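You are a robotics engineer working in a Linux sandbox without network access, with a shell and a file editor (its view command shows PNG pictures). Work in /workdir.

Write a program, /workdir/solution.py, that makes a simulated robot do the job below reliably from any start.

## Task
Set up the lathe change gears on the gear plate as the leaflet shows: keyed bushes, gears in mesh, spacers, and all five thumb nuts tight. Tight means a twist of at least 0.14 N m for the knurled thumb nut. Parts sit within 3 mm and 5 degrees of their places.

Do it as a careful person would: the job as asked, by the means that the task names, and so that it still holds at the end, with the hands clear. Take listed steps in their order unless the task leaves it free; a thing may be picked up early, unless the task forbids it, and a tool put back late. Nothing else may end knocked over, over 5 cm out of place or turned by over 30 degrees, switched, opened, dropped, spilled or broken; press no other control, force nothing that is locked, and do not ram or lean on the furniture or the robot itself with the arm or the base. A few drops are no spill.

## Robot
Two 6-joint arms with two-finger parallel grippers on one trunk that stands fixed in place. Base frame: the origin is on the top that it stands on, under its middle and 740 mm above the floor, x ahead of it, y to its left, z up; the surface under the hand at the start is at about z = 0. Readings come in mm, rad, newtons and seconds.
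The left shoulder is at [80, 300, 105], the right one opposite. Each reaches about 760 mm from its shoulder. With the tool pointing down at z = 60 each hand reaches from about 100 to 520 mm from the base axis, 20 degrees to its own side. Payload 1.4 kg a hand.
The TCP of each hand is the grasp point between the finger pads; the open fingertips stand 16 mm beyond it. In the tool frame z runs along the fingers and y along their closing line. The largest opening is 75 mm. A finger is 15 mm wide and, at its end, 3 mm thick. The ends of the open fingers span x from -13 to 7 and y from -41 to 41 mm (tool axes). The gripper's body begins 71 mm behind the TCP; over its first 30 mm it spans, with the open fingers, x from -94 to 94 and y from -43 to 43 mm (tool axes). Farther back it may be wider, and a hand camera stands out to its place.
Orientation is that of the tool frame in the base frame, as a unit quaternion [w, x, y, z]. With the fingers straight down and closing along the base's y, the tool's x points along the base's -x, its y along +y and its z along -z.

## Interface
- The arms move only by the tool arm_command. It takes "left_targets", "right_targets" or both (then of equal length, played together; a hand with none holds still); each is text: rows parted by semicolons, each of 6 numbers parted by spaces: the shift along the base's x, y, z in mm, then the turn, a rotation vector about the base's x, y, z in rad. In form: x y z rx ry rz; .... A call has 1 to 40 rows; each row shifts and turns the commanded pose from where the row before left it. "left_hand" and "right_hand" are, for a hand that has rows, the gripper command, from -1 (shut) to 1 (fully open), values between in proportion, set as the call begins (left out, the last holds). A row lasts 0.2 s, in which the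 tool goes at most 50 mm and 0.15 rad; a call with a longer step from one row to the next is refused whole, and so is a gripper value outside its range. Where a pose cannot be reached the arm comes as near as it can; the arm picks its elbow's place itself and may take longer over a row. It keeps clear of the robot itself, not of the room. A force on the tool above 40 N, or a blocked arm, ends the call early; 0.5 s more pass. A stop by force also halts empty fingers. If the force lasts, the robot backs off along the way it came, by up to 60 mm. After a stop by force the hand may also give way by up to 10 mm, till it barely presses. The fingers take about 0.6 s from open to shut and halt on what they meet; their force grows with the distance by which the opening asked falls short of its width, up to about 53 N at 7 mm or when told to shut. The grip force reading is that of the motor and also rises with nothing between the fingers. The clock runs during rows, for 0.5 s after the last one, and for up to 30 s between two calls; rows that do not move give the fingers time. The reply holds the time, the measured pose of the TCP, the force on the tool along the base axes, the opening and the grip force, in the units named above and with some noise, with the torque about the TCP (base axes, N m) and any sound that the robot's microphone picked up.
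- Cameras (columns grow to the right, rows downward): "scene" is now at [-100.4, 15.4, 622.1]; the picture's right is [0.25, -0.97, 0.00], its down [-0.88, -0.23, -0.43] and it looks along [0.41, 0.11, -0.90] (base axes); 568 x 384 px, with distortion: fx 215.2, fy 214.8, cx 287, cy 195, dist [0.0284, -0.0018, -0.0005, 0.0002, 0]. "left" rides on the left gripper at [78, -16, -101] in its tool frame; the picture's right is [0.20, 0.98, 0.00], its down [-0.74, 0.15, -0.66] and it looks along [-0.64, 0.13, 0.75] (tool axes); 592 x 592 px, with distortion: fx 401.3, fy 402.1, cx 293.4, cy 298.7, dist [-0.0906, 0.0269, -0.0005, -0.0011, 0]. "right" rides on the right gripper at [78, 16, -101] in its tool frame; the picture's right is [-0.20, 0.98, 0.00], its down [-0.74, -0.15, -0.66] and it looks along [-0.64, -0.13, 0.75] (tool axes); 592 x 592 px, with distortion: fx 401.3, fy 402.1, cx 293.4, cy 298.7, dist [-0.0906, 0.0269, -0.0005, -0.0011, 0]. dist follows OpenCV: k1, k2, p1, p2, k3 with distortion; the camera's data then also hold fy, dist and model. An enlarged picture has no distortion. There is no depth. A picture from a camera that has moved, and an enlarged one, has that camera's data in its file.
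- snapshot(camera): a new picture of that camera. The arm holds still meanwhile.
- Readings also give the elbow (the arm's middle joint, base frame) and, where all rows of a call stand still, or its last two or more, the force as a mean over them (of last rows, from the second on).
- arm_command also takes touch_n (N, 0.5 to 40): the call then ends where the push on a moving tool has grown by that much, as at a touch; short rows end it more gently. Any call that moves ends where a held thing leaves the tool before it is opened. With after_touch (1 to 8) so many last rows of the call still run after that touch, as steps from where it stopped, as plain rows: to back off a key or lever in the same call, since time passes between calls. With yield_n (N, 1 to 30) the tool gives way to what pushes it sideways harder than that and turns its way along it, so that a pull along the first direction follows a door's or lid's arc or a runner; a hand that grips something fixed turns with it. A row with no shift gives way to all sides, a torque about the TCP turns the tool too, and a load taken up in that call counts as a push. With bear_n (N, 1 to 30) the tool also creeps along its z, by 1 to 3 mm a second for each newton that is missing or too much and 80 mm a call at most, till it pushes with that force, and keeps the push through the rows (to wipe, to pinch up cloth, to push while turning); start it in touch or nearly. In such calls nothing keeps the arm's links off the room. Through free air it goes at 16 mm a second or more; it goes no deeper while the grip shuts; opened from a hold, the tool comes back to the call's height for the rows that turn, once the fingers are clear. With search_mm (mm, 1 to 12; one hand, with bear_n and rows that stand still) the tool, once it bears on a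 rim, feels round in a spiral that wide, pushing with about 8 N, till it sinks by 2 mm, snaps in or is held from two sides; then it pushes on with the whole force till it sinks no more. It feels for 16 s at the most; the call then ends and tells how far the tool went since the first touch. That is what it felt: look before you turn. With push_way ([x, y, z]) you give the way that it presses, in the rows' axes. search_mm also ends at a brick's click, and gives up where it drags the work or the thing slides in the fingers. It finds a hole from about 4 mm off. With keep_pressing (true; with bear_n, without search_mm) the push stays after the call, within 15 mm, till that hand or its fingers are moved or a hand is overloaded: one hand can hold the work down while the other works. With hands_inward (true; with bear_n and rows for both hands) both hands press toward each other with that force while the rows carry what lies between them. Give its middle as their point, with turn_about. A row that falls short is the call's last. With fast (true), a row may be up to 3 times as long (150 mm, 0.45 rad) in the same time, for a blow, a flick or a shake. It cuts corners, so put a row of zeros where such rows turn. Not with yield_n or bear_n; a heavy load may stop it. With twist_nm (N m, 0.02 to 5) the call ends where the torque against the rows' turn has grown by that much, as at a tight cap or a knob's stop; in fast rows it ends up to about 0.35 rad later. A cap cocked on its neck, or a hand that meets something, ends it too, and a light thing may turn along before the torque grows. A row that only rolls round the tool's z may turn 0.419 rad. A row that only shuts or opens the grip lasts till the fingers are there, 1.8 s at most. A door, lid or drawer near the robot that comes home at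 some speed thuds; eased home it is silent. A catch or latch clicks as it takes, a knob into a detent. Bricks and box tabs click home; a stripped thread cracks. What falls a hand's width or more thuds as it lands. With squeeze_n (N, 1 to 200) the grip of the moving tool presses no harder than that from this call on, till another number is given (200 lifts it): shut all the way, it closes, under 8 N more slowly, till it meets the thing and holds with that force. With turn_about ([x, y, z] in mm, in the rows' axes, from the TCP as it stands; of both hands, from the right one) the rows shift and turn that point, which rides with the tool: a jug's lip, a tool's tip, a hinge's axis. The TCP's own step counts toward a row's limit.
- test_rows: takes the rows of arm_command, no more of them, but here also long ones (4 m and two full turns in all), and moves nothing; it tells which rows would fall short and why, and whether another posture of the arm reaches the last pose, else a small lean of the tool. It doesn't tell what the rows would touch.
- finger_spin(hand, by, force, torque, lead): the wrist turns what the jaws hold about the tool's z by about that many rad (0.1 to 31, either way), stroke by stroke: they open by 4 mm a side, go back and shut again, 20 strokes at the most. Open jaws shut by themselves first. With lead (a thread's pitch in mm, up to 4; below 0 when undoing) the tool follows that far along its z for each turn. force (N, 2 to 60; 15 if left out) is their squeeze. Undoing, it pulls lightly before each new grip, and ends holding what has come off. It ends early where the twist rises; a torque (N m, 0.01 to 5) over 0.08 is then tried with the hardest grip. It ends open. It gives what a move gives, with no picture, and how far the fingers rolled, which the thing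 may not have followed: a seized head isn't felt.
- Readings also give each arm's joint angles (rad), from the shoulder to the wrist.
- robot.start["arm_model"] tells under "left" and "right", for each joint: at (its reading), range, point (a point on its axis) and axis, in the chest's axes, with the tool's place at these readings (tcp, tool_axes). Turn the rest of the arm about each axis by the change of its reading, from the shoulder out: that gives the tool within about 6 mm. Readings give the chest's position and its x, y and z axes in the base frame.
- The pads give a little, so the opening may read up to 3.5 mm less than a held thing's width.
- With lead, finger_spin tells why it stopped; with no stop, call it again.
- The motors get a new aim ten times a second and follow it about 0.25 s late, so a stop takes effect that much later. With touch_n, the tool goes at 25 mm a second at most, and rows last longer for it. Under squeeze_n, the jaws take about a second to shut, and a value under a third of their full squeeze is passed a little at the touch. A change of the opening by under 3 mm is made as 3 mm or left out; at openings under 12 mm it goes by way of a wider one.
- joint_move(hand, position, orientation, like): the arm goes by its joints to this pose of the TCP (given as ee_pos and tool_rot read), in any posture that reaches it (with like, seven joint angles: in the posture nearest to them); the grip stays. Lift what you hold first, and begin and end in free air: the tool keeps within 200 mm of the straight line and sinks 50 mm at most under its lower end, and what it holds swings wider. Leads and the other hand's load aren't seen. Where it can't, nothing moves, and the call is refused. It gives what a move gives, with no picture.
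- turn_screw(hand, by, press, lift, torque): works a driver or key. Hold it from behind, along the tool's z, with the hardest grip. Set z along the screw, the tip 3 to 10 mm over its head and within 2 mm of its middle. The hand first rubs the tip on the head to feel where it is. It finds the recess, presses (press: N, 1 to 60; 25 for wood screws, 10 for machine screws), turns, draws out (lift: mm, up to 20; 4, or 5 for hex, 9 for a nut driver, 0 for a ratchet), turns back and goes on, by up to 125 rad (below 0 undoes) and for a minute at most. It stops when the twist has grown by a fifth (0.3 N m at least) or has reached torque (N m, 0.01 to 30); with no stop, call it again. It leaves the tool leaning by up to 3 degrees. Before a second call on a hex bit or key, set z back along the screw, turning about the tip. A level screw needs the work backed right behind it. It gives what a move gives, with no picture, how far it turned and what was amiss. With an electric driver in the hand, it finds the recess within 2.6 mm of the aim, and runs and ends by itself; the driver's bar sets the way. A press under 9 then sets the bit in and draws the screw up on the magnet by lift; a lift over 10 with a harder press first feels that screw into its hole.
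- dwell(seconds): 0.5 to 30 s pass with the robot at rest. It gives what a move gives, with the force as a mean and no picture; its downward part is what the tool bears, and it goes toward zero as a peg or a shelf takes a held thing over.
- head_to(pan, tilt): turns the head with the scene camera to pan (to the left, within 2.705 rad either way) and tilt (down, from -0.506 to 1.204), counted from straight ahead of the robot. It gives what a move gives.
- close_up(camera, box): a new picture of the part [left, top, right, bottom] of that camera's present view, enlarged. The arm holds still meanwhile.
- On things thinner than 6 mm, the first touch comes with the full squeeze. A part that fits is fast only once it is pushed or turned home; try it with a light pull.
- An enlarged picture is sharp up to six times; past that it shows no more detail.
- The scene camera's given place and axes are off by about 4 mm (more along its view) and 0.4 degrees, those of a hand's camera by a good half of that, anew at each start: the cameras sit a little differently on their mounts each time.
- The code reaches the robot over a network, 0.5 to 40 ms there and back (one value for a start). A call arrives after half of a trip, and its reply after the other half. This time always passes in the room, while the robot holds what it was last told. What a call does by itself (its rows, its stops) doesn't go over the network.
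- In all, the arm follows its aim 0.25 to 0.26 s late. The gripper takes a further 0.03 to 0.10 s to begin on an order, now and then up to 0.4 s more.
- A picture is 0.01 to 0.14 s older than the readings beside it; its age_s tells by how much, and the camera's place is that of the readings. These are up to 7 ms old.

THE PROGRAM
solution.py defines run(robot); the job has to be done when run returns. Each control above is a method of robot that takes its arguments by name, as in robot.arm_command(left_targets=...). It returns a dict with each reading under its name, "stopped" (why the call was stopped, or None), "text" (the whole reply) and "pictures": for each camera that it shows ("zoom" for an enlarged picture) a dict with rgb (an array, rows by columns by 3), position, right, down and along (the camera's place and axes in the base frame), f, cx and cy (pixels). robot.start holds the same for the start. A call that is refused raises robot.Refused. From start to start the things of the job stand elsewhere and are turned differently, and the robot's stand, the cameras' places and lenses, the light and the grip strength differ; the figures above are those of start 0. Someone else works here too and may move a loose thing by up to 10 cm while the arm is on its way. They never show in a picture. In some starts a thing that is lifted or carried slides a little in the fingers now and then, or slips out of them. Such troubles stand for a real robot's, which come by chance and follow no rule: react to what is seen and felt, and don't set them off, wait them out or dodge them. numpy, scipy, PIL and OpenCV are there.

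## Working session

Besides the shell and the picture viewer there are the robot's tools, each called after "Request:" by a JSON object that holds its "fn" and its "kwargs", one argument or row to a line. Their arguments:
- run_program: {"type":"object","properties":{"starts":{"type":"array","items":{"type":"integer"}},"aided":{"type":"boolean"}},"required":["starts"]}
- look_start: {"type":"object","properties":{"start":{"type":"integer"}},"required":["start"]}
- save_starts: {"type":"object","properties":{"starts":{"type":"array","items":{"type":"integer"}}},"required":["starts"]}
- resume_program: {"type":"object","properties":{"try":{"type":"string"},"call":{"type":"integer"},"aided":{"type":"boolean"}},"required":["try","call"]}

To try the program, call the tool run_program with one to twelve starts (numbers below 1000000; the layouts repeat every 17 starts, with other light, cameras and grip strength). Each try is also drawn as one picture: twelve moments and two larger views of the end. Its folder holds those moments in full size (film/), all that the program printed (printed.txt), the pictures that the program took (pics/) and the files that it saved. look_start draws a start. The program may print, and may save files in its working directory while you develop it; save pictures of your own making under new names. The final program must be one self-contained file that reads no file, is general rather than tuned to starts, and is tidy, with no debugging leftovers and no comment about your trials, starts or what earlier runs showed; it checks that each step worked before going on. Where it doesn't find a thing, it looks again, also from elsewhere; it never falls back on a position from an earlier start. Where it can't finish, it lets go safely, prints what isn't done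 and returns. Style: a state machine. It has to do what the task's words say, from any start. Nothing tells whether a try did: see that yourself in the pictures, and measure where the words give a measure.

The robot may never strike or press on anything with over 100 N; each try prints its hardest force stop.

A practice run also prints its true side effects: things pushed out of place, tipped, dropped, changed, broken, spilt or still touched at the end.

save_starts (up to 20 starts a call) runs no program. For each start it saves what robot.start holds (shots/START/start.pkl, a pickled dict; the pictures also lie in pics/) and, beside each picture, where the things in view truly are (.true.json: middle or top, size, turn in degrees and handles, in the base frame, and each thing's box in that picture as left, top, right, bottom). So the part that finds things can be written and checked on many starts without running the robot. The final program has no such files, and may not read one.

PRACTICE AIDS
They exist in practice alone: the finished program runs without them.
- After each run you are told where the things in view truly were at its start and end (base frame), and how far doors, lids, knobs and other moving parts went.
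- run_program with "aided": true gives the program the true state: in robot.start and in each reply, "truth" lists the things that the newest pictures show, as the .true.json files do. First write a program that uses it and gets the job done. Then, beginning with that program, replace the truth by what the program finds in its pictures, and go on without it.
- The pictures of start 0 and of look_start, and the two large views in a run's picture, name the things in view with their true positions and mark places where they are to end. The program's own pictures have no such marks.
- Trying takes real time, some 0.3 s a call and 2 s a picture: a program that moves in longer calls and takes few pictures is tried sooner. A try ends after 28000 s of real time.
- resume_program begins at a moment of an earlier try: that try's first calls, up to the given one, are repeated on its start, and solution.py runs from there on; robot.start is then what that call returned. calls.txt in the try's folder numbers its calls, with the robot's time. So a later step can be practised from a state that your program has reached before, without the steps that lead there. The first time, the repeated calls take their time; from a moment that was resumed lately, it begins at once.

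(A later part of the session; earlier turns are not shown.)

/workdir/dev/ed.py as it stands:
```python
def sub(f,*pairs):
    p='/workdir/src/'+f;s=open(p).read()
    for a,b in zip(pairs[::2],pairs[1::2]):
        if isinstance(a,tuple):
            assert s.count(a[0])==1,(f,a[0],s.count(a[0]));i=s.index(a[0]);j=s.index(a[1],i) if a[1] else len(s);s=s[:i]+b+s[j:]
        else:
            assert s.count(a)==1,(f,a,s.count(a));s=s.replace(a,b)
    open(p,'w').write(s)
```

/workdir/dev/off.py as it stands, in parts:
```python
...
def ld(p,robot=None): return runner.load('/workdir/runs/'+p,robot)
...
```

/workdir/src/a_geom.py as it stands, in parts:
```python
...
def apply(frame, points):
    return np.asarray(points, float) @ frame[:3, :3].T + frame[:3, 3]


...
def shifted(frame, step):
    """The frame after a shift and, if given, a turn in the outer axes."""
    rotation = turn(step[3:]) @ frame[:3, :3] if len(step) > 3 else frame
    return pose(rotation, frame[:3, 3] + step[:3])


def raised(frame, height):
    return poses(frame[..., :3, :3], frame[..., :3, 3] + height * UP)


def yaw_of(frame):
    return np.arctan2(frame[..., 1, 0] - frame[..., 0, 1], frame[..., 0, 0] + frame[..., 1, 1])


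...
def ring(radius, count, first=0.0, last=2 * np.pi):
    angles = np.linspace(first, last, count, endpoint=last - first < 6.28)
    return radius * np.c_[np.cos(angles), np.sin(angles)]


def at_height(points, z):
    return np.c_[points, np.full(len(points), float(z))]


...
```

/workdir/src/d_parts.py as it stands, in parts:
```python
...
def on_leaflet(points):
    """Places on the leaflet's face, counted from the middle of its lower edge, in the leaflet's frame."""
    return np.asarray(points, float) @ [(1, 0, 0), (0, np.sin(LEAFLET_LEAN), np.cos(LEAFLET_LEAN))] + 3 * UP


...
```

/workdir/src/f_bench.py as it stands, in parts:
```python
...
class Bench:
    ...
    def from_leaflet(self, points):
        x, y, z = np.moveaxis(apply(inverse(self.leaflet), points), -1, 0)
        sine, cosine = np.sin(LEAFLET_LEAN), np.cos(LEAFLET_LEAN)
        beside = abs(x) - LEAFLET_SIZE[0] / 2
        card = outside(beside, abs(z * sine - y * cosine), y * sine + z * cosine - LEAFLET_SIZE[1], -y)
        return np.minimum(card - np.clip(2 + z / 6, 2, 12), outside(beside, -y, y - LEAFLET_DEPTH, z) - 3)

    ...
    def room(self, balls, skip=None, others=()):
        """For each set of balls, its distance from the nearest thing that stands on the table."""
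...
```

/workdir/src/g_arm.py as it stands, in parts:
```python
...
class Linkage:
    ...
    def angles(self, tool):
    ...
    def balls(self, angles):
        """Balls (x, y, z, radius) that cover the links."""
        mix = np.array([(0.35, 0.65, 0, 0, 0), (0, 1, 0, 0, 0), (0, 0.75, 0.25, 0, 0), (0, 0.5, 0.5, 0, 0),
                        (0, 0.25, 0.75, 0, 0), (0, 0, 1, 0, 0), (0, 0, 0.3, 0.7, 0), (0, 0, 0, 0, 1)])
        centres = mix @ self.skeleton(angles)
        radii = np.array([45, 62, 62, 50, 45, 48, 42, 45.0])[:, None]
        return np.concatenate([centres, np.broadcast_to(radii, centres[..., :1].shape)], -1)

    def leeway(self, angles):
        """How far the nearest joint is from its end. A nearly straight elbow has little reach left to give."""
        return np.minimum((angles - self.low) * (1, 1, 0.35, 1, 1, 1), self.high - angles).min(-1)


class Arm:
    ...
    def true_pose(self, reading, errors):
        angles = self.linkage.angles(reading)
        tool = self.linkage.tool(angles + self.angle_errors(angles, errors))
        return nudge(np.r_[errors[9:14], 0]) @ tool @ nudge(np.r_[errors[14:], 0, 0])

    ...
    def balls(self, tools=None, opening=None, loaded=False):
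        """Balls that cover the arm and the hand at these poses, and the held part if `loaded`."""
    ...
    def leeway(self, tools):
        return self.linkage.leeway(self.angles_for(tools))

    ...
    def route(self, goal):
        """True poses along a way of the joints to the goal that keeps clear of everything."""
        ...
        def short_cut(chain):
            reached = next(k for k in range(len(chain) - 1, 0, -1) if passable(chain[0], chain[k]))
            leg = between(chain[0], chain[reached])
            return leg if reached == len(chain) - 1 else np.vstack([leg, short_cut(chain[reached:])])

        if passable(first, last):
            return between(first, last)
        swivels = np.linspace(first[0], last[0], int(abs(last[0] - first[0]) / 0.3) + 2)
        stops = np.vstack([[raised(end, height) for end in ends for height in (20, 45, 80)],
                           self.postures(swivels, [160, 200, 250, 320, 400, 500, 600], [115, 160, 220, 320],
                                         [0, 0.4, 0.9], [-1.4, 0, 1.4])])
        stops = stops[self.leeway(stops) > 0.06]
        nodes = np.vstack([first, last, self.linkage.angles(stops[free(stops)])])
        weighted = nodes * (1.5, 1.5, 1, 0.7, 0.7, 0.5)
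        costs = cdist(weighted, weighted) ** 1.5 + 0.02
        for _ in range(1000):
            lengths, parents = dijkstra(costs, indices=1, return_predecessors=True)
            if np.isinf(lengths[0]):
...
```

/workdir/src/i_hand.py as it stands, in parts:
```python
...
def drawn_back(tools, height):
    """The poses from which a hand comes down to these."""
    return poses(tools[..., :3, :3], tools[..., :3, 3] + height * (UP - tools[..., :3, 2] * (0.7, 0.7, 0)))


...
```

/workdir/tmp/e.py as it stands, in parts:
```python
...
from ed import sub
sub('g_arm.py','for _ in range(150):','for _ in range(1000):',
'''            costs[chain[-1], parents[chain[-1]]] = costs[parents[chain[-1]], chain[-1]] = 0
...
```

```bash
cd /workdir; cat src/d_parts.py src/e_find.py
```

```text
from c_vision import *
# ---------------------------------------------------------------- the kit

PLATE_HALF = np.array([149.5, 61.7])
PLATE_TOP = 22.0
SHOULDER = 49.2
STUD_TOP = 60.6
STUDS = np.array([(-90.5, 0.95), (-47.91, 20.8), (-3.5, 0.09), (47.2, 18.57), (89.79, -1.28)])
FLANGE = 4.0
BUSH_HEIGHT = 27.0
GEAR_HEIGHT = 11.0
NUT_HEIGHT = 15.0
LEAFLET_SIZE = np.array([420.0, 297.0])
LEAFLET_LEAN = 30 * DEG
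LEAFLET_DEPTH = 190.0
SQUARE = np.array([(-1, -1), (1, -1), (1, 1), (-1, 1), (-1, -1)])
BOLTS = SQUARE[:4] * (139.05, 50.12) + (0, 1.93)


def plate_shape():
    shape = Shape((153, 66), 0.25)
    foot = SQUARE * PLATE_HALF + (0, 1.93)
    corners = SQUARE * (117.38, 47.46)
    side = [(0, 7.1), (10.69, 7.1), (10.69, PLATE_TOP - 2.2), (8.64, PLATE_TOP), (0, PLATE_TOP)]
    quarters = [((k + 2) * np.pi / 2, (k + 3) * np.pi / 2) for k in range(4)]
    shape.fill(foot, 4.7)
    for k, bolt in enumerate(BOLTS):
        shape.straight(foot[k], foot[k + 1], [(-9, 0.9), (0, 0.9), (0, 4.7), (-2, 4.7)], (50, 22)[k % 2])
        shape.straight(corners[k], corners[k + 1], side, (44, 20)[k % 2])
        shape.round(side, 6, corners[k], *quarters[k])
        shape.round([(12, 6.4), (6.37, 6.4), (5, 6.4)], 14, bolt)
        shape.fill(ring(4.6, 12) + bolt, 11)
    for radius, z in side[2:4]:
        shape.fill(np.vstack([ring(radius, 8, *quarters[k]) + corners[k] for k in range(4)]), z)
    for stud in STUDS:
        shape.round([(0, PLATE_TOP), (4.84, PLATE_TOP), (4.84, SHOULDER - 0.6), (3, STUD_TOP), (0, STUD_TOP)],
                    16, stud)
        shape.cone((4.84, PLATE_TOP), (4.84, SHOULDER), 8, stud)
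        shape.fill(ring(4.84, 24) + stud, SHOULDER - 0.6)
        shape.fill(ring(3.9, 24) + stud, STUD_TOP - 1)
    return shape.finish()


def on_leaflet(points):
    """Places on the leaflet's face, counted from the middle of its lower edge, in the leaflet's frame."""
    return np.asarray(points, float) @ [(1, 0, 0), (0, np.sin(LEAFLET_LEAN), np.cos(LEAFLET_LEAN))] + 3 * UP


LEAFLET_FACE = (SQUARE[:4] + (0, 1)) * LEAFLET_SIZE / 2
LEAFLET_PRINT = np.array([[(19, 9), (185, 9), (185, 78), (19, 78)],
                          [(-187.5, 38), (-29.5, 9.5), (-13.5, 54.5), (-169, 83.5)],
                          [(-197, 220), (-113, 205), (-105.5, 228), (-186.5, 244.5)],
                          [(-196, 275), (92, 275), (92, 294), (-196, 294)]])


def leaflet_shape():
    shape = Shape((1, 1), 1)
    for outline in (LEAFLET_FACE, *LEAFLET_PRINT[:3]):
        shape.wire(on_leaflet(outline[[0, 1, 2, 3, 0]]), 8)
    return shape.finish()


def add_keyed_bore(shape, radius, wall):
    half, depth = 2.32, radius + 2.54
    gap = np.arcsin(half / radius)
    mouth = radius * np.cos(gap)
    shape.round([(wall, 0), (radius, 0), (radius, GEAR_HEIGHT), (wall, GEAR_HEIGHT)], 40,
                first=gap + 0.08, last=2 * np.pi - gap - 0.08)
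    keyway = [(mouth, -half), (depth, -half), (depth, half), (mouth, half)]
    for start, end, count in zip(keyway, keyway[1:], (4, 6, 4)):
        shape.straight(start, end, [(0, 0), (0, GEAR_HEIGHT), (3, GEAR_HEIGHT)], count, mark=True)
    shape.fill(ring(radius, 48), -1)
    shape.fill(keyway, -1)


def spacer_shape():
    shape = Shape((15, 15), 0.1)
    shape.round([(8, 0), (13.92, 0), (13.92, GEAR_HEIGHT), (8, GEAR_HEIGHT)], 60)
    shape.cone((13.92, 0), (13.92, GEAR_HEIGHT), 5)
    shape.fill(ring(13.92, 64), GEAR_HEIGHT)
    add_keyed_bore(shape, 8.07, 13.92)
    return shape.finish()


def gear_shape(teeth):
    """A gear of module 2, whose pitch radius equals its count of teeth. A tooth faces the keyway."""
    shape = Shape((teeth + 3, teeth + 3), 0.1)
    flank = np.array([(-2.52, 1.62), (-1, 1.6), (0, 1.34), (1, 0.98), (2, 0.47)]) + (teeth, 0)
    tooth = np.vstack([flank * (1, -1), flank[::-1]])
    outline = np.vstack([tooth @ turn_z(2 * np.pi * k / teeth)[:2, :2].T for k in range(teeth)])
    side = [(-2, 0.45), (0, 0.45), (0, 10.42), (-2, 10.42)]
    for k, (corner, after) in enumerate(zip(outline, np.roll(outline, -1, 0))):
        shape.straight(corner, after, side if 1 < k % 10 < 7 else side[1:], 1)
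        if k % 10 in (4, 5):
            shape.post(outline[k - 1], corner, after, 0, GEAR_HEIGHT, 2)
    shape.fill(outline, 10.42)
    shape.fill(ring(teeth - 3.5, 64), GEAR_HEIGHT)
    add_keyed_bore(shape, 8.07, teeth - 3)
    return shape.finish()


def bush_shape():
    shape, top = Shape((14, 14), 0.1), BUSH_HEIGHT
    shape.round([(5.85, 0), (12.3, 0), (13, 0.7), (13, FLANGE - 0.8), (12.72, FLANGE), (7.84, FLANGE)], 60)
    shape.round([(13, FLANGE), (7.84, FLANGE), (7.84, top - 1.07), (6.97, top), (5.85, top),
                 (5.14, top - 0.81), (5.14, 0.8), (5.85, 0), (12.3, 0)], 40)
    shape.cone((7.84, FLANGE), (7.84, top - 1), 12)
    key = [(7.6, -1.89), (10.3, -1.89), (10.3, 1.89), (7.6, 1.89)]
    shape.straight(key[1], key[2], [(3, FLANGE), (0, FLANGE), (0, top - 4.3), (-2.5, top - 3), (-2.5, top)],
                   6, mark=True)
    for k in (1, 2):
        shape.post(*key[k - 1:k + 2], FLANGE, top - 4.3, 6, mark=True)
        ramp = np.linspace((*key[k], top - 4.3), (7.7, key[k][1], top - 3), 6)[1:-1]
        shape.add(ramp, unit(ramp[1] - ramp[0]), -5 * UP, np.array([0, -2 * key[k][1], 0]), mark=True)
    for outline, z in [(ring(13, 64), FLANGE - 0.8), (ring(12.72, 64), FLANGE), (key, top - 4.3),
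                       (ring(7.84, 48), top - 1.07), (ring(6.97, 48), top), (ring(5.85, 48), top - 0.81),
                       (ring(5.14, 48), -1)]:
        shape.fill(outline, z)
    for radius, z in [(13.5, 0.7), (12.3, 0), (5.85, 0.8)]:
        shape.fill(ring(radius, 48), z, underside=True)
    return shape.finish()


def nut_shape():
    shape, top, collar = Shape((13, 13), 0.1), NUT_HEIGHT, 4.38
    outline = ring(1, 64) * np.tile([12, 11.42], 32)[:, None]
    for before, corner, after in zip(np.roll(outline, 1, 0), outline, np.roll(outline, -1, 0)):
        shape.straight(corner, after, [(-2, collar - 0.4), (0, collar), (0, top - 0.42), (-6, top)], 1)
        shape.post(before, corner, after, collar, top, 2)
    shape.round([(11, top), (4.88, top), (4.16, top - 0.76), (4.22, 0.72), (4.92, 0), (10, 0)], 32)
    shape.round([(4.92, 0), (10.04, 0), (10.46, 0.4), (10.46, collar)], 48)
    shape.cone((11.95, collar), (11.95, top), 5)
    shape.cone((10.46, 0), (10.46, collar), 2)
    for edge, z in [(outline, top - 0.42), (ring(11, 48), top), (ring(4.88, 48), top - 0.76),
                    (ring(4.16, 48), -1)]:
        shape.fill(edge, z)
    for radius, z in [(12.5, collar), (10.46, 0.4), (10.04, 0), (4.92, 0.72)]:
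        shape.fill(ring(radius, 48), z, underside=True)
    return shape.finish()


@dataclass(eq=False)
class Kind:
    name: str
    shape: Shape
    radius: float
    height: float
    width: float              # between the fingers
    tips: float               # the fingertips' height over its underside when it is held
    teeth: int = 0            # teeth or ribs round it
    keyed: bool = True
    reversible: bool = True   # whether both faces are alike
    sure_merit: float = 1.36  # from this merit on, a close fit is no chance likeness
    side_lean: float = 90 * DEG       # when it lies on its side

    @property
    def middle(self):
        return self.height / 2 * UP

    def outline(self, place):
        return apply(place, self.shape.samples[:, 0])

    def resting(self, place):
        """The pose in which it comes to lie when it is let go on the table in this one."""
        lean = lean_of(place)
        tipping = min((rest - lean for rest in (0, self.side_lean, np.pi)), key=abs)
        place = shifted(place, np.r_[0, 0, 0, tipping * unit(np.cross(UP, place[:3, 2]))])
        return raised(place, -self.outline(place)[:, 2].min())


PLATE = plate_shape()
LEAFLET = leaflet_shape()
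BUSH = Kind("keyed bush", bush_shape(), 13, BUSH_HEIGHT, 15.7, 9, reversible=False, sure_merit=1.1,
            side_lean=102 * DEG)
SPACER = Kind("spacer", spacer_shape(), 14, GEAR_HEIGHT, 27.8, 2.5)
NUT = Kind("thumb nut", nut_shape(), 12, NUT_HEIGHT, 24, 3.5, teeth=32, keyed=False, reversible=False,
           sure_merit=1.17)
GEARS = {n: Kind(f"gear {n}", gear_shape(n), n + 2, GEAR_HEIGHT, 2 * n + 4, 2.5, teeth=n)
         for n in (20, 22, 24, 25, 26, 27, 28)}
KINDS = [BUSH, SPACER, NUT, *GEARS.values()]
from d_parts import *
# ---------------------------------------------------------------- finding things

ON_TABLE = [20, 20, 0.1, 1e-4, 1e-4, 0.2]


def straddles(outline, spacing, width):
    """Pairs of points just inside and just outside an outline."""
    pairs = []
    for start, end in zip(outline, np.roll(outline, -1, 0)):
        out = width * unit((end - start)[::-1] * (1, -1))
        points = np.linspace(start, end, int(3.5 + norm(end - start) / spacing))[1:-1]
        pairs += [(point - out, point + out) for point in points]
    return np.array(pairs)


def likely_places(view, pairs, places, yaws, count=4):
    """The poses on the table at which the first point of each pair is darker than the second."""
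    grey, back = view.tone.mean(-1), inverse(view.pose)
    centres = apply(back, at_height(places, 0)).astype(np.float32)[:, None, None]
    scores = np.zeros((len(yaws), len(places)))
    for row, yaw in zip(scores, yaws):
        tones = view.sample(view.project(centres + pairs @ (back[:3, :3] @ turn_z(yaw)).T), grey)
        row[:] = np.clip((tones[..., 1, 0] - tones[..., 0, 0]) / 25, -1, 1).mean(1)
    found = []
    for _ in range(count):
        yaw, place = np.unravel_index(scores.argmax(), scores.shape)
        found.append(upright(*places[place], 0, yaws[yaw]))
        scores[:, norm(places - places[place], axis=1) < 40] = -1
    return found


def fit_on_table(view, shape, guesses):
    fits = [fit_pose([view], [(shape, np.eye(4))], inverse(view.pose) @ guess, ON_TABLE, [12, 9, 7, 5, 3, 2, 1.5])
            for guess in guesses]
    return max(fits, key=lambda fit: (fit.share - 0.3) * fit.count)


def find_plate(view):
    pairs = np.insert(straddles(SQUARE[:4] * PLATE_HALF, 40, 11), 2, 8, axis=2)
    places = grid(np.arange(-100, 700, 12), np.arange(-700, 700, 12))
    guesses = likely_places(view, pairs, places[norm(places, axis=1) < 700], np.arange(0, 180, 6) * DEG)
    return fit_on_table(view, PLATE, [guess @ upright(0, 0, 0, yaw) for guess in guesses for yaw in (0, np.pi)])


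def find_leaflet(view, plate):
    pairs = on_leaflet(np.vstack([straddles(outline, 60, 9) for outline in LEAFLET_PRINT]))
    places = apply(plate, grid(np.arange(-400, 400, 10), np.arange(60, 500, 10), [0]))[:, :2]
    yaws = yaw_of(plate) + np.arange(-45, 46, 5) * DEG
    return fit_on_table(view, LEAFLET, likely_places(view, pairs, places, yaws))


def refit_plate(views, guess, reach, blockers=()):
    """Fits the plate to within `reach` mm of its guessed pose (camera frame); the first view holds all of it."""
    group = [(PLATE, np.eye(4))]
    sight = unit(guess[:3, 3])
    twists = np.arange(-(reach // 10), reach // 10 + 1) * 1.5 * DEG
    _, frame = max((seek(views[0], group, pose(turn(sight * twist)) @ guess, reach, 1.5, blockers)
                    for twist in twists), key=lambda found: found[0])
    return fit_pose(views, group, frame, [reach] * 3 + [reach / 300] * 3,
                    [6, 4] * (reach > 10) + [3, 2, 1.5, 1, 0.7, 0.5], blockers)


def round_things(view, camera, low, high):
    """Where an enlarged picture shows rings as the parts have them, within a rectangle of the table.

    Each row holds a score and the point where the line of sight meets the height of a gear's face.
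    """
    rays = at_height(((SQUARE[:4] + 1) / 2 * view.size - view.centre) / view.focal, 1) @ camera[:3, :3].T
    corners = camera[:2, 3] + rays[:, :2] * (camera[2, 3] - GEAR_HEIGHT) / np.maximum(-rays[:, 2:], 0.01)
    low, high = np.maximum(low, corners.min(0)), np.minimum(high, corners.max(0))
    if (high - low).min() < 20:
        return np.zeros((0, 4))
    lens = np.array([[view.focal[0], 0, view.centre[0]], [0, view.focal[1], view.centre[1]], [0, 0, 1]])
    warp = lens @ (inverse(camera) @ upright(*low, GEAR_HEIGHT))[:3, [0, 1, 3]]
    size, flags = tuple(int(value) for value in high - low), cv2.WARP_INVERSE_MAP | cv2.INTER_LINEAR
    tone = cv2.warpPerspective(view.tone, warp, size, flags=flags, borderMode=cv2.BORDER_REPLICATE)
    doubled = ((cv2.Sobel(tone, -1, 1, 0) + 1j * cv2.Sobel(tone, -1, 0, 1)) ** 2).sum(-1)
    doubled *= cv2.warpPerspective(view.clear, warp, size, flags=flags) / (abs(doubled) + 24.0 ** 2)

    def circle(radius):
        half = int(radius + 2)
        y, x = np.mgrid[-half:half + 1, -half:half + 1]
        kernel = np.maximum(1 - abs(np.hypot(x, y) - radius), 0) * np.exp(2j * np.arctan2(y, x))
        return sum(cv2.filter2D(np.float32(piece(doubled)), -1, piece(kernel) / abs(kernel).sum())
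                   for piece in (np.real, np.imag))

    others = np.max([circle(5.4), circle(13.9)] + [0.25 - circle(teeth) for teeth in (20, 22, 24.5, 27.5)], 0)
    scores = np.maximum(circle(8.05) + others, circle(11.8) + circle(4.4)) / 2
    rows, columns = np.nonzero((scores == ndimage.maximum_filter(scores, 21)) & (scores > 0.47))
    return np.c_[scores[rows, columns], at_height(low + np.c_[columns, rows], GEAR_HEIGHT)]


def locate(view, kind, guess, reach, lean=0.02, blockers=(), trust=0.0, rise=9.0):
    """Fits a part near its guessed pose (camera frame); the blockers' poses are counted from that one.

    `reach`, `rise` and `lean` say how far off the guess may be, `trust` how sure that of its key is.
    """
    group = [(kind.shape, np.eye(4))]
    reaches = np.array([0.7, 0.5, 0.3]) * max(1.0, 2.5 * guess[2, 3] / view.focal[0])

    def blocking(frame):
        return [(shape, pose(turn_z(-yaw_of(inverse(guess) @ frame))) @ place) for shape, place in blockers]

    def steps(limit, spacing):
        return spacing * np.arange(-round(limit / spacing), round(limit / spacing) + 1)

    def best_starts(phases, pitches):
        found = []
        for phase, pitch, farther in grid(phases, pitches, steps(min(reach, rise), 0.025 * guess[2, 3])):
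            start = shifted(guess @ pose(turn_z(phase)), np.r_[farther * unit(guess[:3, 3]), pitch, 0, 0])
            found.append((*seek(view, group, start, reach, 0.3, blocking(start)), phase))
        return sorted(found, key=lambda entry: -entry[0])[:4]

    def refined(start, spin):
        fit = fit_pose([view], group, start, [9, 9, rise, lean, lean, spin], reaches, blocking(start),
                       prior=pose(guess @ pose(turn_z(yaw_of(inverse(guess) @ start))), start[:3, 3]))
        fit.likeness = seek(view, group, fit.pose, 0.1, 0.3, blocking(start))[0]
        return fit

    phase = best_starts(np.arange(-3, 3) * np.pi / 3 / kind.teeth, [0])[0][2] if kind.teeth else 0
    fit = max((refined(start, 0.1 if kind.teeth else 1e-4) for _, start, _ in best_starts([phase], steps(1.5 * lean, 0.04))),
              key=lambda fit: fit.merit)
    if kind.keyed:
        yaws = wrap(np.linspace(0, 2 * np.pi, kind.teeth or 120, endpoint=False))
        scores = mark_scores(view, kind.shape, fit.pose, yaws, blocking(fit.pose))
        best = np.argmax(scores - trust * np.minimum(abs(yaws) / 0.25, 1))
        fit = refined(fit.pose @ pose(turn_z(yaws[best])), 0.1)
        fit.key = scores[best]
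    return fit


def attitudes(kind):
    """The ways in which a fallen part may lie."""
    leans = [(0, 1), (0.2, 6), (0.4, 12), (0.65, 18), (1.0, 24), (kind.side_lean - 0.02, 36)]
    if not kind.reversible:
        leans += [(1.35, 24) if kind is BUSH else (2.1, 20), (2.75, 8), (np.pi, 1)]
    phases = np.arange(3) * 2 * np.pi / 3 / kind.teeth if kind in GEARS.values() else [0]
    return [turn(lean * np.r_[way, 0]) @ turn_z(phase)
            for lean, count in leans for way in ring(1, count) for phase in phases]


def locate_fallen(view, camera, kind, point, reach):
    """Fits a part that lies in any way, with its middle within `reach` of the line of sight through a point."""
    group, back = [(kind.shape, np.eye(4))], inverse(camera)
    starts = sorted((seek(view, group, back @ pose(rotation, point - rotation @ kind.middle), reach, evenly=True)
                     for rotation in attitudes(kind)), key=lambda found: -found[0])
    fits = [fit_pose([view], group, start, [20] * 3 + [0.15, 0.15, 0.1 if kind.teeth else 1e-4], [1.4, 1, 0.6, 0.4])
            for _, start in starts[:30]]
    for fit in fits:
        fit.likeness = seek(view, group, fit.pose, 0.1, 0.3, evenly=True)[0]
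    fits = [locate(view, kind, fit.pose, 1.5, 0.05) for fit in sorted(fits, key=lambda fit: -fit.merit)[:3]]
    for fit in fits:
        fit.likeness = seek(view, group, fit.pose, 0.1, 0.3, evenly=True)[0]
    return max(fits, key=lambda fit: fit.merit)


def onto_height(camera, point, z):
    """Where the line of sight through a point meets a height."""
    eye = camera[:3, 3]
    return eye + (point - eye) * (z - eye[2]) / (point[2] - eye[2])


def identify(view, camera, point):
    """The kind of part that best suits the line of sight through a point near the table, and its fit."""
    rough = []
    for kind in KINDS:
        guess = inverse(camera) @ upright(*onto_height(camera, point, kind.height)[:2])
        phases = np.arange(4) * np.pi / 2 / kind.teeth if kind in GEARS.values() else [0]
        tries = [seek(view, [(kind.shape, np.eye(4))], guess @ pose(turn_z(phase)), 5) for phase in phases]
        rough.append((*max(tries, key=lambda found: found[0]), kind))
    rough.sort(key=lambda found: -found[0])
    likely = rough[:1] + [found for found in rough[1:5] if found[0] > 0.22]
    return max(((kind, locate(view, kind, frame, 1.5, 0.01, rise=1.5)) for _, frame, kind in likely),
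               key=lambda found: found[1].merit)
```

```bash
cd /workdir; cat lg lq; cat dev/runner.py dev/drop.py dev/off.py dev/build.py; ls runs | tail -30
```

```text
#!/bin/bash
# lg run [from] [count]
grep -v "found\|  picture\|  settle" /workdir/runs/$1/log.txt | sed 's/  */ /g; s/\[ /[/g; s/keyed //; s/thumb //' | awk -v a=${2:-0} '{n=substr($1,2)+0; if(n>=a||substr($1,1,1)!="[")print}' | cut -c1-160 | head -${3:-60}
#!/bin/bash
# brief log
/workdir/lg $1 ${2:-0} 100000 | grep -v " see \| plate \|align\|lower\|fallen?\|stroke\|nut at\|tighten\|== \|gripped\|at grasp\| comb \|errors\|mount\| key [-0-9]\| head " | cut -c1-135 | head -${3:-60}
import os
os.environ['OMP_NUM_THREADS']=os.environ['OPENBLAS_NUM_THREADS']='1'
import sys,pickle,time,traceback,shutil,glob,resource
if not os.path.exists('src'): shutil.copytree('/workdir/src','src',ignore=shutil.ignore_patterns('__pycache__'))
sys.path[:0]=[os.path.abspath('src')]
sys.dont_write_bytecode=True
import a_geom
from rec import Spy
spy=None
def note(*a): spy.P(*a)
def checkpoint(job):
    spy.P('==',job.state.__name__,job.steps[0] if job.steps else '','t%d c%d m%d'%(time.time()-t0,time.process_time(),resource.getrusage(0).ru_maxrss/1000))
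    os.makedirs('st',exist_ok=True)
    with open('st/%d_%s.pkl'%(spy.n,job.state.__name__),'wb') as f: Pk(f).dump(job)
    if os.path.exists('/workdir/tmp/stop') or hook(job): raise Halt()
class Halt(Exception): pass
hook=lambda job:False
a_geom.note=note;a_geom.checkpoint=checkpoint
from k_job import *
cv2.setNumThreads(1)
View.__getstate__=lambda s:{k:v for k,v in s.__dict__.items() if k not in('rgb','tone','maps','clear')}
def _set(s,d): s.__dict__.update(d);s.clear=np.ones(s.size[::-1],np.uint8)
View.__setstate__=_set
import i_hand,zlib
_loc=i_hand.locate
def _locate(view,kind,guess,*a,**k):
    fit=_loc(view,kind,guess,*a,**k)
    if isinstance(spy,Spy):
        with open('locates.pkl','ab') as f: Pk(f).dump((spy.n,spy.pics,zlib.compress(view.clear.tobytes()),kind,guess,a,k,fit))
    return fit
i_hand.locate=_locate
SHAPES=[PLATE]+[k.shape for k in KINDS]
class Pk(pickle.Pickler):
    def persistent_id(s,o):
        if isinstance(o,Spy): return 'robot'
        if isinstance(o,Kind): return o.name
        if isinstance(o,Shape): return SHAPES.index(o)
def load(path,robot):
    class Un(pickle.Unpickler):
        def persistent_load(s,i): return robot if i=='robot' else SHAPES[i] if isinstance(i,int) else next(k for k in KINDS if k.name==i)
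    return Un(open(path,'rb') if isinstance(path,str) else path).load()
def go(robot,resume=None,stop=None,prep=None):
    global spy,t0,hook
    spy=Spy(robot);t0=time.time()
    if stop: hook=stop
    if resume:
        job=load(resume,spy);spy.n=int(os.path.basename(resume).split('_')[0])
    else: job=Job(spy)
    if prep: prep(job)
    try: job.run()
    except Halt: print('halted at',job.state.__name__,job.steps[:1] and job.steps[0])
    except Exception: spy.P(traceback.format_exc());print('CRASH')
"""injects drops by opening the fingers"""
import runner
from k_job import *
def truth(job,p,kind):
    if runner.spy.start.get('truth') is None: return
    job.head.turn(job.head.bearing(p),1.2)
    r=job.robot.close_up(camera='scene',box=job.head.wide.box_round(apply(inverse(job.head.camera),p*(1,1,0)),130))
    T=r.get('truth') or [];T=T['things'] if isinstance(T,dict) else T
    nm={NUT:'knurled thumb nut',BUSH:'keyed bush',SPACER:'gear spacer'}.get(kind,'change gear')
    note('TRUTH',[(x['centre'],x['tilt']) for x in T if x['name']==nm and norm((x['centre']-p)[:2])<220])
def install(job,rng,steps=None,harsh=.6,prob=1,again=0):
    if steps: job.steps=steps
    done=set();left=[again];_put=Job.put_on
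    def put_on(self):
        key=str(self.step)
        if key in done or rng.random()>(prob(self.step) if callable(prob) else prob): done.add(key);return _put(self)
        if self.step.kind is NUT and left[0]>0: left[0]-=1
        else: done.add(key)
        self.setbacks=0;self.takes=1;h=self.hand;f=self.fittings[h];h.plate=self.bench.plate
        f.yaw=f.entry_yaws(inverse(h.hold)[None])[0]
        route=h.route(f.tool_at(STUD_TOP+24))
        t=route[min(int(rng.uniform(.5 if self.step.kind is NUT else 0,1.15)*len(route)),len(route)-1)]
        if norm(offset(t,h.tool)[:3])>8: h.travel(t)
        if rng.random()<harsh:
            for _ in range(60):
                w=shifted(t,np.r_[0,0,8,t[:3,1]*rng.choice([-1,1])*rng.uniform(.8,1.5)])
                if h.leeway(w)>.08 and h.room(w,loaded=True)>10: h.travel(w);break
        p=(h.tool@h.hold)[:3,3];kind=h.held.kind
        h.grip(75);self.robot.dwell(seconds=1.5);note('DROPPED',p,round(lean_of(h.tool@h.hold)/DEG));truth(self,p,kind)
        if tilt_of(h.tool)>.7: h.travel(raised(t,10))
        raise Setback('injected drop')
    Job.put_on=put_on
from util import *
os.chdir('/workdir')
import runner
from k_job import *
class S:
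    def P(s,*a): print(*a)
runner.spy=S()
def ld(p,robot=None): return runner.load('/workdir/runs/'+p,robot)
import functools
@functools.cache
def picmap(run):
    calls=[int(l.split()[0]) for l in open(f'/workdir/runs/{run}/calls.txt') if 'snapshot' in l or 'close_up' in l]
    fs=sorted((f for f in glob.glob(f'/workdir/runs/{run}/pics/*.png') if not os.path.basename(f).startswith('000_')),key=lambda f:int(os.path.basename(f).split('_')[0]))
    return dict(zip(calls[::-1],fs[::-1]))
def drops():
    out=[]
    for s in (17,19,24,26):
        for e in pickle.load(open(f'/workdir/runs/026_start{s}/drops.pkl','rb')):
            t=[x for x in e['truth'] if e['mid'] is not None and (x['centre']==e['mid']).all()]
            e['tilt']=t[0]['tilt'] if t else None;e['s']=s;e['K']=next(k for k in KINDS if k.name==e['kind'])
            e['views']=[(picmap(f'026_start{s}')[n],w,c) for n,w,c in e['views']];out.append(e)
    return out
import glob,re,sys
out=[]
for f in sorted(glob.glob('/workdir/src/?_*.py')):
    lines=[l for l in open(f).read().rstrip('\n').split('\n') if not re.match(r'from [a-z]_\w+ import \*',l) and not re.search(r'#[DX]$',l)]
    out.append('\n'.join(lines).strip('\n'))
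text='\n\n\n'.join(out)+'\n'
dst=sys.argv[1] if len(sys.argv)>1 else '/workdir/solution.py'
open(dst,'w').write(text)
compile(text,dst,'exec')
print(dst,len(text.split('\n')),'lines; longest',max(map(len,text.split('\n'))))
for w in('note(','checkpoint','deg('):
    assert w not in text,w
023_start17
023_start19
023_start21
024_start17
025_start19
025_start20
025_start21
025_start24
025_start26
025_start33
026_start17
026_start19
026_start24
026_start26
027_start17
027_start19
027_start24
027_start26
028_start36
028_start38
028_start39
028_start45
028_start47
028_start49
029_start37
029_start40
029_start42
029_start46
029_start48
029_start56
```

```bash
cd /workdir; grep -n "SETBACK\|DROP\|drop" runs/029_*/log.txt | cut -c1-220 | head -70
```

```text
runs/029_start37/log.txt:617:[660 1096s] SETBACK the spacer is not where it was
runs/029_start37/log.txt:771:[816 1350s] DROPPED [ 206.37 -224.67   81.19] 2
runs/029_start37/log.txt:773:[819 1351s] SETBACK injected drop
runs/029_start37/log.txt:786:[833 1378s] SETBACK the thumb nut is not where it was
runs/029_start37/log.txt:839:[939 1480s] DROPPED [ 249.95 -145.8    90.77] 46
runs/029_start37/log.txt:841:[943 1484s] SETBACK injected drop
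runs/029_start37/log.txt:854:[957 1513s] SETBACK the thumb nut is not where it was
runs/029_start37/log.txt:878:[984 1558s] DROPPED [ 240.93 -113.83   82.32] 0
runs/029_start37/log.txt:880:[987 1559s] SETBACK injected drop
runs/029_start37/log.txt:893:[1001 1589s] SETBACK the thumb nut is not where it was
runs/029_start37/log.txt:937:[1091 1670s] SETBACK there is no free place for the thumb nut
runs/029_start37/log.txt:939:[1093 1680s] SETBACK there is no free place for the thumb nut
runs/029_start37/log.txt:941:[1095 1686s] SETBACK there is no free place for the thumb nut
runs/029_start40/log.txt:256:[334 536s] SETBACK the left arm did not get through: stopped in row 6 (left hand): the held thing left the tool; the commanded pose is now the measured one
runs/029_start40/log.txt:745:[821 1312s] DROPPED [298.95 225.78  90.19] 2
runs/029_start40/log.txt:747:[824 1313s] SETBACK injected drop
runs/029_start40/log.txt:760:[838 1340s] SETBACK the thumb nut is not where it was
runs/029_start40/log.txt:840:[985 1503s] DROPPED [292.72 256.    80.47] 1
runs/029_start40/log.txt:842:[988 1504s] SETBACK injected drop
runs/029_start40/log.txt:854:[1001 1536s] SETBACK the thumb nut is not where it was
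runs/029_start40/log.txt:881:[1031 1584s] DROPPED [315.99 263.12  78.33] 1
runs/029_start40/log.txt:883:[1034 1584s] SETBACK injected drop
runs/029_start40/log.txt:895:[1047 1609s] SETBACK the thumb nut is not where it was
runs/029_start40/log.txt:945:[1144 1707s] SETBACK there is no free place for the thumb nut
runs/029_start40/log.txt:947:[1145 1711s] SETBACK the left arm doesn't reach that far
runs/029_start40/log.txt:949:[1146 1713s] SETBACK the left arm doesn't reach that far
runs/029_start42/log.txt:127:[156 226s] SETBACK the keyed bush is not where it was
runs/029_start42/log.txt:731:[766 1278s] DROPPED [270.47 216.41  92.7 ] 47
runs/029_start42/log.txt:733:[770 1282s] SETBACK injected drop
runs/029_start42/log.txt:750:[793 1325s] DROPPED [216.94 240.92  92.31] 3
runs/029_start42/log.txt:752:[796 1326s] SETBACK injected drop
runs/029_start42/log.txt:764:[809 1351s] SETBACK the thumb nut is not where it was
runs/029_start42/log.txt:781:[826 1373s] SETBACK the thumb nut is not where it was
runs/029_start42/log.txt:850:[951 1526s] DROPPED [282.52 324.91  71.83] 0
runs/029_start42/log.txt:852:[954 1527s] SETBACK injected drop
runs/029_start42/log.txt:864:[967 1556s] SETBACK the thumb nut is not where it was
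runs/029_start42/log.txt:887:[993 1594s] DROPPED [265.82 290.08  87.92] 0
runs/029_start42/log.txt:889:[996 1596s] SETBACK injected drop
runs/029_start42/log.txt:901:[1009 1618s] SETBACK the thumb nut is not where it was
runs/029_start42/log.txt:932:[1042 1670s] DROPPED [292.18 294.76  61.62] 0
runs/029_start42/log.txt:934:[1045 1671s] SETBACK injected drop
runs/029_start42/log.txt:948:[1060 1704s] SETBACK the thumb nut is not where it was
runs/029_start42/log.txt:998:[1155 1815s] DROPPED [319.23 346.66  88.76] 46
runs/029_start42/log.txt:1000:[1159 1819s] SETBACK injected drop
runs/029_start42/log.txt:1012:[1172 1845s] SETBACK the thumb nut is not where it was
runs/029_start46/log.txt:46:[74 76s] SETBACK the keyed bush is not where it was
runs/029_start46/log.txt:406:[425 690s] SETBACK the left arm finds no free way
runs/029_start46/log.txt:750:[776 1299s] DROPPED [297.09 253.4   84.08] 0
runs/029_start46/log.txt:752:[779 1301s] SETBACK injected drop
runs/029_start46/log.txt:764:[792 1323s] SETBACK the thumb nut is not where it was
runs/029_start46/log.txt:793:[861 1383s] SETBACK there is no free place for the thumb nut
runs/029_start46/log.txt:795:[863 1391s] SETBACK there is no free place for the thumb nut
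runs/029_start46/log.txt:797:[865 1398s] SETBACK there is no free place for the thumb nut
runs/029_start48/log.txt:194:[226 346s] SETBACK the keyed bush is not where it was
runs/029_start48/log.txt:736:[762 1295s] DROPPED [266.14 221.76  87.1 ] 1
runs/029_start48/log.txt:738:[765 1296s] SETBACK injected drop
runs/029_start48/log.txt:753:[781 1327s] SETBACK the thumb nut is not where it was
runs/029_start48/log.txt:803:[895 1443s] DROPPED [293.28 248.09  82.84] 0
runs/029_start48/log.txt:805:[898 1445s] SETBACK injected drop
runs/029_start48/log.txt:817:[911 1472s] SETBACK the thumb nut is not where it was
runs/029_start56/log.txt:60:[110 151s] SETBACK the keyed bush is not where it was
runs/029_start56/log.txt:643:[687 1137s] SETBACK the left arm did not get through: out of reach
runs/029_start56/log.txt:656:[694 1154s] SETBACK the left arm did not get through: out of reach
runs/029_start56/log.txt:659:[696 1156s] SETBACK the left arm did not get through: out of reach
runs/029_start56/log.txt:672:[703 1174s] SETBACK the left arm did not get through: out of reach
runs/029_start56/log.txt:685:[710 1192s] SETBACK the left arm did not get through: out of reach
```

```bash
cd /workdir/dev; cat > t_.py <<'E'
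from off import *
import time
for p in ('029_start46/st/425_approach.pkl','028_start45/st/627_approach.pkl'):
    j=ld(p);h=j.hand;pl=j.plan
    goal=drawn_back(pl.tool,HOVER)
    ends=np.array([h.true_pose(h.aim,h.errors),goal])
    others=[arm.balls()+(0,0,0,15) for arm in j.bench.arms if arm is not h]
    print(p,h.side,j.step,'\n',ends[:,:3,3],'\n',h.linkage.angles(ends),h.leeway(ends),h.room(ends,loaded=True,others=others),h.opening,pl.opening)
    print('leaflet',j.bench.leaflet[:3,3],yaw_of(j.bench.leaflet),apply(j.bench.leaflet,on_leaflet(LEAFLET_FACE)))
    b=h.balls(goal);g=j.bench.from_leaflet(b[:,:3])-b[:,3];print(g.argmin(),len(g),g.min(),b[g.argmin()])
    for z in (20,45,80):
        print(z,h.leeway(raised(goal,z)),h.room(raised(goal,z),loaded=True))
    t=time.time()
    try: print(len(h.route(goal)))
    except Setback as e: print(e)
    print(time.time()-t)
E
python t_.py; cd ..; ./lg 029_start46 420 30
```

```text
029_start46/st/425_approach.pkl left gear 27 on stud 5 
 [[286.03  94.81  90.04]
 [553.78 436.91  63.12]] 
 [[-0.74  0.08  1.63  1.22 -0.13  0.55]
 [ 0.35  1.06  0.23  1.85  0.   -1.98]] [0.52 0.08] [16.88 30.1 ] 74.5 72.0
leaflet [471.91 130.3    0.05] -1.595500469662809 [[477.1  340.24   3.05]
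 [466.72 -79.63   3.05]
 [615.18 -83.3  260.26]
 [625.55 336.57 260.26]]
48 59 30.099395478498053 [623.3  388.48 169.12  24.  ]
20 -0.03367183812269681 24.406925984109066
45 -0.24670195980183385 19.04619536192302
80 -0.3041797012924077 15.851828280915939
the left arm finds no free way
8.5538649559021
028_start45/st/627_approach.pkl left gear 28 on stud 4 
 [[255.66 185.46  89.77]
 [527.87 343.89  63.12]] 
 [[-0.53 -0.21  1.89  1.3  -0.2   0.89]
 [ 0.18  0.76  0.78  1.6   0.   -1.87]] [0.48 0.18] [36.26 11.65] 75.0 74.0
leaflet [435.39  46.01   0.13] -1.5699469538019386 [[ 435.21  256.01    3.13]
 [ 435.57 -163.99    3.13]
 [ 584.07 -163.86  260.34]
 [ 583.71  256.14  260.34]]
48 59 11.649079340676252 [581.48 278.28 169.12  24.  ]
20 0.0949248921437178 3.0725795347492877
45 -0.02816988089919037 -6.365472152239608
80 -0.35739709993130386 -13.743362827881228
the left arm finds no free way
4.70612907409668
[420 687s] plate 0.87 341 [0.12 -0.86 -0.17 -0.21 0.18 -0.1 ]
[420 687s] == check gear 22 on stud 1 t856 c63 m200
[421 687s] see gear 22 sh 0.98 lk 0.81 key 1.20 326 [0.04 0.53 0.07 -0.33 -0.28 0.01]
[421 687s] PLACED gear 22 on stud 1 [-0.53 0.04 0.07 0.28 -0.33 0.01]
[421 687s] == begin_step gear 27 on stud 5 t857 c63 m200
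[421 687s] == choose gear 27 on stud 5 t857 c63 m200
[421 687s] == read_key gear 27 on stud 5 t857 c63 m200
[424 690s] plate 0.78 216 [1.19 -1.33 -0.61 -0.4 -0.11 -0.18]
[425 690s] see bush sh 0.89 lk 0.81 key 1.99 279 [0.21 -0.37 -0.59 -0.31 -0.22 -1.09]
[425 690s] key -1.0927877758694815 -1.0927877758694815
[425 690s] == choose gear 27 on stud 5 t862 c64 m200
[425 690s] choice left 5.0 0 None [553.09 437.64 5.5 ] [0.35 0.99 0.54 1.61 0. -1.98] tilt 0.00 lean 0 58 72.0
[425 690s] == approach gear 27 on stud 5 t862 c64 m200
[425 690s] SETBACK the left arm finds no free way
[425 690s] == recover gear 27 on stud 5 t871 c72 m200
[427 703s] == survey gear 27 on stud 5 t879 c72 m200
[427 703s] == begin_step gear 27 on stud 5 t879 c72 m200
[427 703s] == choose gear 27 on stud 5 t879 c72 m200
[427 703s] == read_key gear 27 on stud 5 t879 c72 m200
[430 705s] plate 0.78 216 [0.65 -0.51 -0.48 -0.31 -0.13 -0.05]
[431 705s] see bush sh 0.88 lk 0.81 key 2.08 279 [0.14 -0.33 -0.53 -0.31 -0.24 0.2 ]
[431 705s] key 0.19614167174764777 0.19614167174764777
[431 705s] == choose gear 27 on stud 5 t883 c73 m200
[431 705s] choice left 6.3 0 None [553.09 437.64 5.5 ] [0.45 1. 0.6 1.52 -0.3 -1.65] tilt 0.30 lean 0 58 72.0
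[431 705s] == approach gear 27 on stud 5 t883 c73 m200
[434 712s] see gear 27 sh 0.97 lk 0.85 key 2.18 389 [-2.1 -2.11 -3.19 0.24 1.08 -0.02]
[435 712s] == take gear 27 on stud 5 t890 c73 m204
[437 716s] see gear 27 sh 0.98 lk 0.87 key 2.25 405 [0.05 -2.23 0.05 0.49 0.42 -0.31]
[442 728s] at grasp [0.16 -0.55 -0.39 -0.03 -0.13 -0.24]
[443 730s] gripped 56.5 59.3
```

```bash
cd /workdir/dev; cat > e_.py <<'E'
from ed import sub
sub('g_arm.py',
"""        stops = np.vstack([[raised(end, height) for end in ends for height in (20, 45, 80)],
""",
"""        asides = [at_height(aside, height) for aside in (np.zeros(2), *ring(70, 6)) for height in (15, 45, 80)]
        stops = np.vstack([[shifted(end, aside) for end in ends for aside in asides],
""")
E
python e_.py; cat ../src/a_geom.py; python t_.py | grep -v "^ \|leaflet"
```

```text
"""Sets up the lathe change gears on the gear plate, as the leaflet shows.

Lengths are in mm and angles in rad. A pose is a 4 x 4 matrix.
"""
import itertools
from collections import Counter
from contextlib import suppress
from dataclasses import dataclass
from functools import partial

import cv2
import numpy as np
from scipy import ndimage
from scipy.sparse.csgraph import dijkstra
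from scipy.spatial.distance import cdist
from scipy.spatial.transform import Rotation

# ---------------------------------------------------------------- geometry

DEG = np.pi / 180
UP = np.array([0.0, 0.0, 1.0])
FINGERS_DOWN = np.diag([-1.0, 1.0, -1.0])
norm = np.linalg.norm


def turn(vector):
    return cv2.Rodrigues(np.asarray(vector, float))[0]


def turn_z(angle):
    c, s = np.cos(angle), np.sin(angle)
    return np.array([[c, -s, 0], [s, c, 0], [0, 0, 1]])


def turn_vector(matrix):
    return Rotation.from_matrix(matrix[:3, :3]).as_rotvec()


def pose(rotation=None, place=(0, 0, 0)):
    result = np.eye(4)
    if rotation is not None:
        result[:3, :3] = rotation[:3, :3]
    result[:3, 3] = place
    return result


def upright(x, y, z=0.0, yaw=0.0):
    return pose(turn_z(yaw), (x, y, z))


def inverse(frame):
    return np.linalg.inv(frame)


def apply(frame, points):
    return np.asarray(points, float) @ frame[:3, :3].T + frame[:3, 3]


def nudge(step):
    """The pose of a small step: a shift, then a rotation vector."""
    return pose(turn(step[3:]), step[:3])


def step_of(frame):
    return np.r_[frame[:3, 3], turn_vector(frame)]


def offset(goal, start):
    """The shift and the turn, in the outer axes, that lead from start to goal."""
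    return np.r_[goal[:3, 3] - start[:3, 3], turn_vector(goal[:3, :3] @ start[:3, :3].T)]


def shifted(frame, step):
    """The frame after a shift and, if given, a turn in the outer axes."""
    rotation = turn(step[3:]) @ frame[:3, :3] if len(step) > 3 else frame
    return pose(rotation, frame[:3, 3] + step[:3])


def raised(frame, height):
    return poses(frame[..., :3, :3], frame[..., :3, 3] + height * UP)


def yaw_of(frame):
    return np.arctan2(frame[..., 1, 0] - frame[..., 0, 1], frame[..., 0, 0] + frame[..., 1, 1])


def lean_of(frame):
    return np.arccos(np.clip(frame[..., 2, 2], -1, 1))


def tilt_of(tools):
    return np.pi - lean_of(tools)


def wrap(angle, period=2 * np.pi):
    return (angle + period / 2) % period - period / 2


def unit(vectors):
    return vectors / np.maximum(norm(vectors, axis=-1, keepdims=True), 1e-12)


def ring(radius, count, first=0.0, last=2 * np.pi):
    angles = np.linspace(first, last, count, endpoint=last - first < 6.28)
    return radius * np.c_[np.cos(angles), np.sin(angles)]


def at_height(points, z):
    return np.c_[points, np.full(len(points), float(z))]


def grid(*axes):
    """All combinations of the values along the axes, one a row."""
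    return np.stack(np.meshgrid(*axes, indexing="ij"), -1).reshape(-1, len(axes)).astype(float)


def nearest_rotation(matrix):
    u, _, v = np.linalg.svd(matrix)
    return u @ v


def poses(rotations, places):
    result = np.zeros(rotations.shape[:-2] + (4, 4))
    result[..., :3, :3], result[..., :3, 3], result[..., 3, 3] = rotations, places, 1
    return result


def hand_poses(places, headings, tilts, point=(0, 0, 0)):
    """Tool poses with a level closing line, whose `point` lies at the places.

    The camera looks along the heading; a positive tilt swings the fingers from down toward it.
    """
    headings, tilts = np.broadcast_arrays(headings, tilts)
    rotations = Rotation.from_euler("ZY", np.stack([headings, np.pi - tilts], -1)).as_matrix()
    return poses(rotations, places - rotations @ point if np.ndim(point) == 1 else
                 places - np.einsum("nij,nj->ni", rotations, point))


def heading_of(vectors):
    return np.arctan2(vectors[..., 1], vectors[..., 0])


def hand_heading(tools):
    return heading_of(tools[..., :2, 1]) - np.pi / 2


def carried(frames, balls):
    """Balls (x, y, z, radius) that ride on each of several frames."""
    centres = balls[:, :3] @ np.swapaxes(frames[..., :3, :3], -1, -2) + frames[..., None, :3, 3]
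    return np.concatenate([centres, np.broadcast_to(balls[:, 3:], centres[..., :1].shape)], -1)
def note(*a): pass  #X
def deg(x): return np.r_[x[:3], x[3:] / DEG]  #D
029_start46/st/425_approach.pkl left gear 27 on stud 5 
48 59 30.099395478498053 [623.3  388.48 169.12  24.  ]
20 -0.03367183812269681 24.406925984109066
45 -0.24670195980183385 19.04619536192302
80 -0.3041797012924077 15.851828280915939Traceback (most recent call last):
  File "/workdir/dev/t_.py", line 14, in <module>
    try: print(len(h.route(goal)))
                   ~~~~~~~^^^^^^
  File "/workdir/src/g_arm.py", line 224, in route
    stops = np.vstack([[shifted(end, aside) for end in ends for aside in asides],
                        ~~~~~~~^^^^^^^^^^^^
  File "/workdir/src/a_geom.py", line 76, in shifted
    return pose(rotation, frame[:3, 3] + step[:3])
                          ~~~~~~~~~~~~~^~~~~~~~~~
ValueError: operands could not be broadcast together with shapes (3,) (2,2) 
```

```bash
cd /workdir/dev; cat > e_.py <<'E'
from ed import sub
sub('g_arm.py',
"""        asides = [at_height(aside, height) for aside in (np.zeros(2), *ring(70, 6)) for height in (15, 45, 80)]
""",
"""        asides = [(*aside, height) for aside in ((0, 0), *ring(70, 6)) for height in (15, 45, 80)]
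""")
E
python e_.py; python t_.py | grep -v "^ \|leaflet"
```

```text
029_start46/st/425_approach.pkl left gear 27 on stud 5 
48 59 30.099395478498053 [623.3  388.48 169.12  24.  ]
20 -0.03367183812269681 24.406925984109066
45 -0.24670195980183385 19.04619536192302
80 -0.3041797012924077 15.851828280915939
219
0.3267831802368164
028_start45/st/627_approach.pkl left gear 28 on stud 4 
48 59 11.649079340676252 [581.48 278.28 169.12  24.  ]
20 0.0949248921437178 3.0725795347492877
45 -0.02816988089919037 -6.365472152239608
80 -0.35739709993130386 -13.743362827881228
195
0.1912848949432373
```

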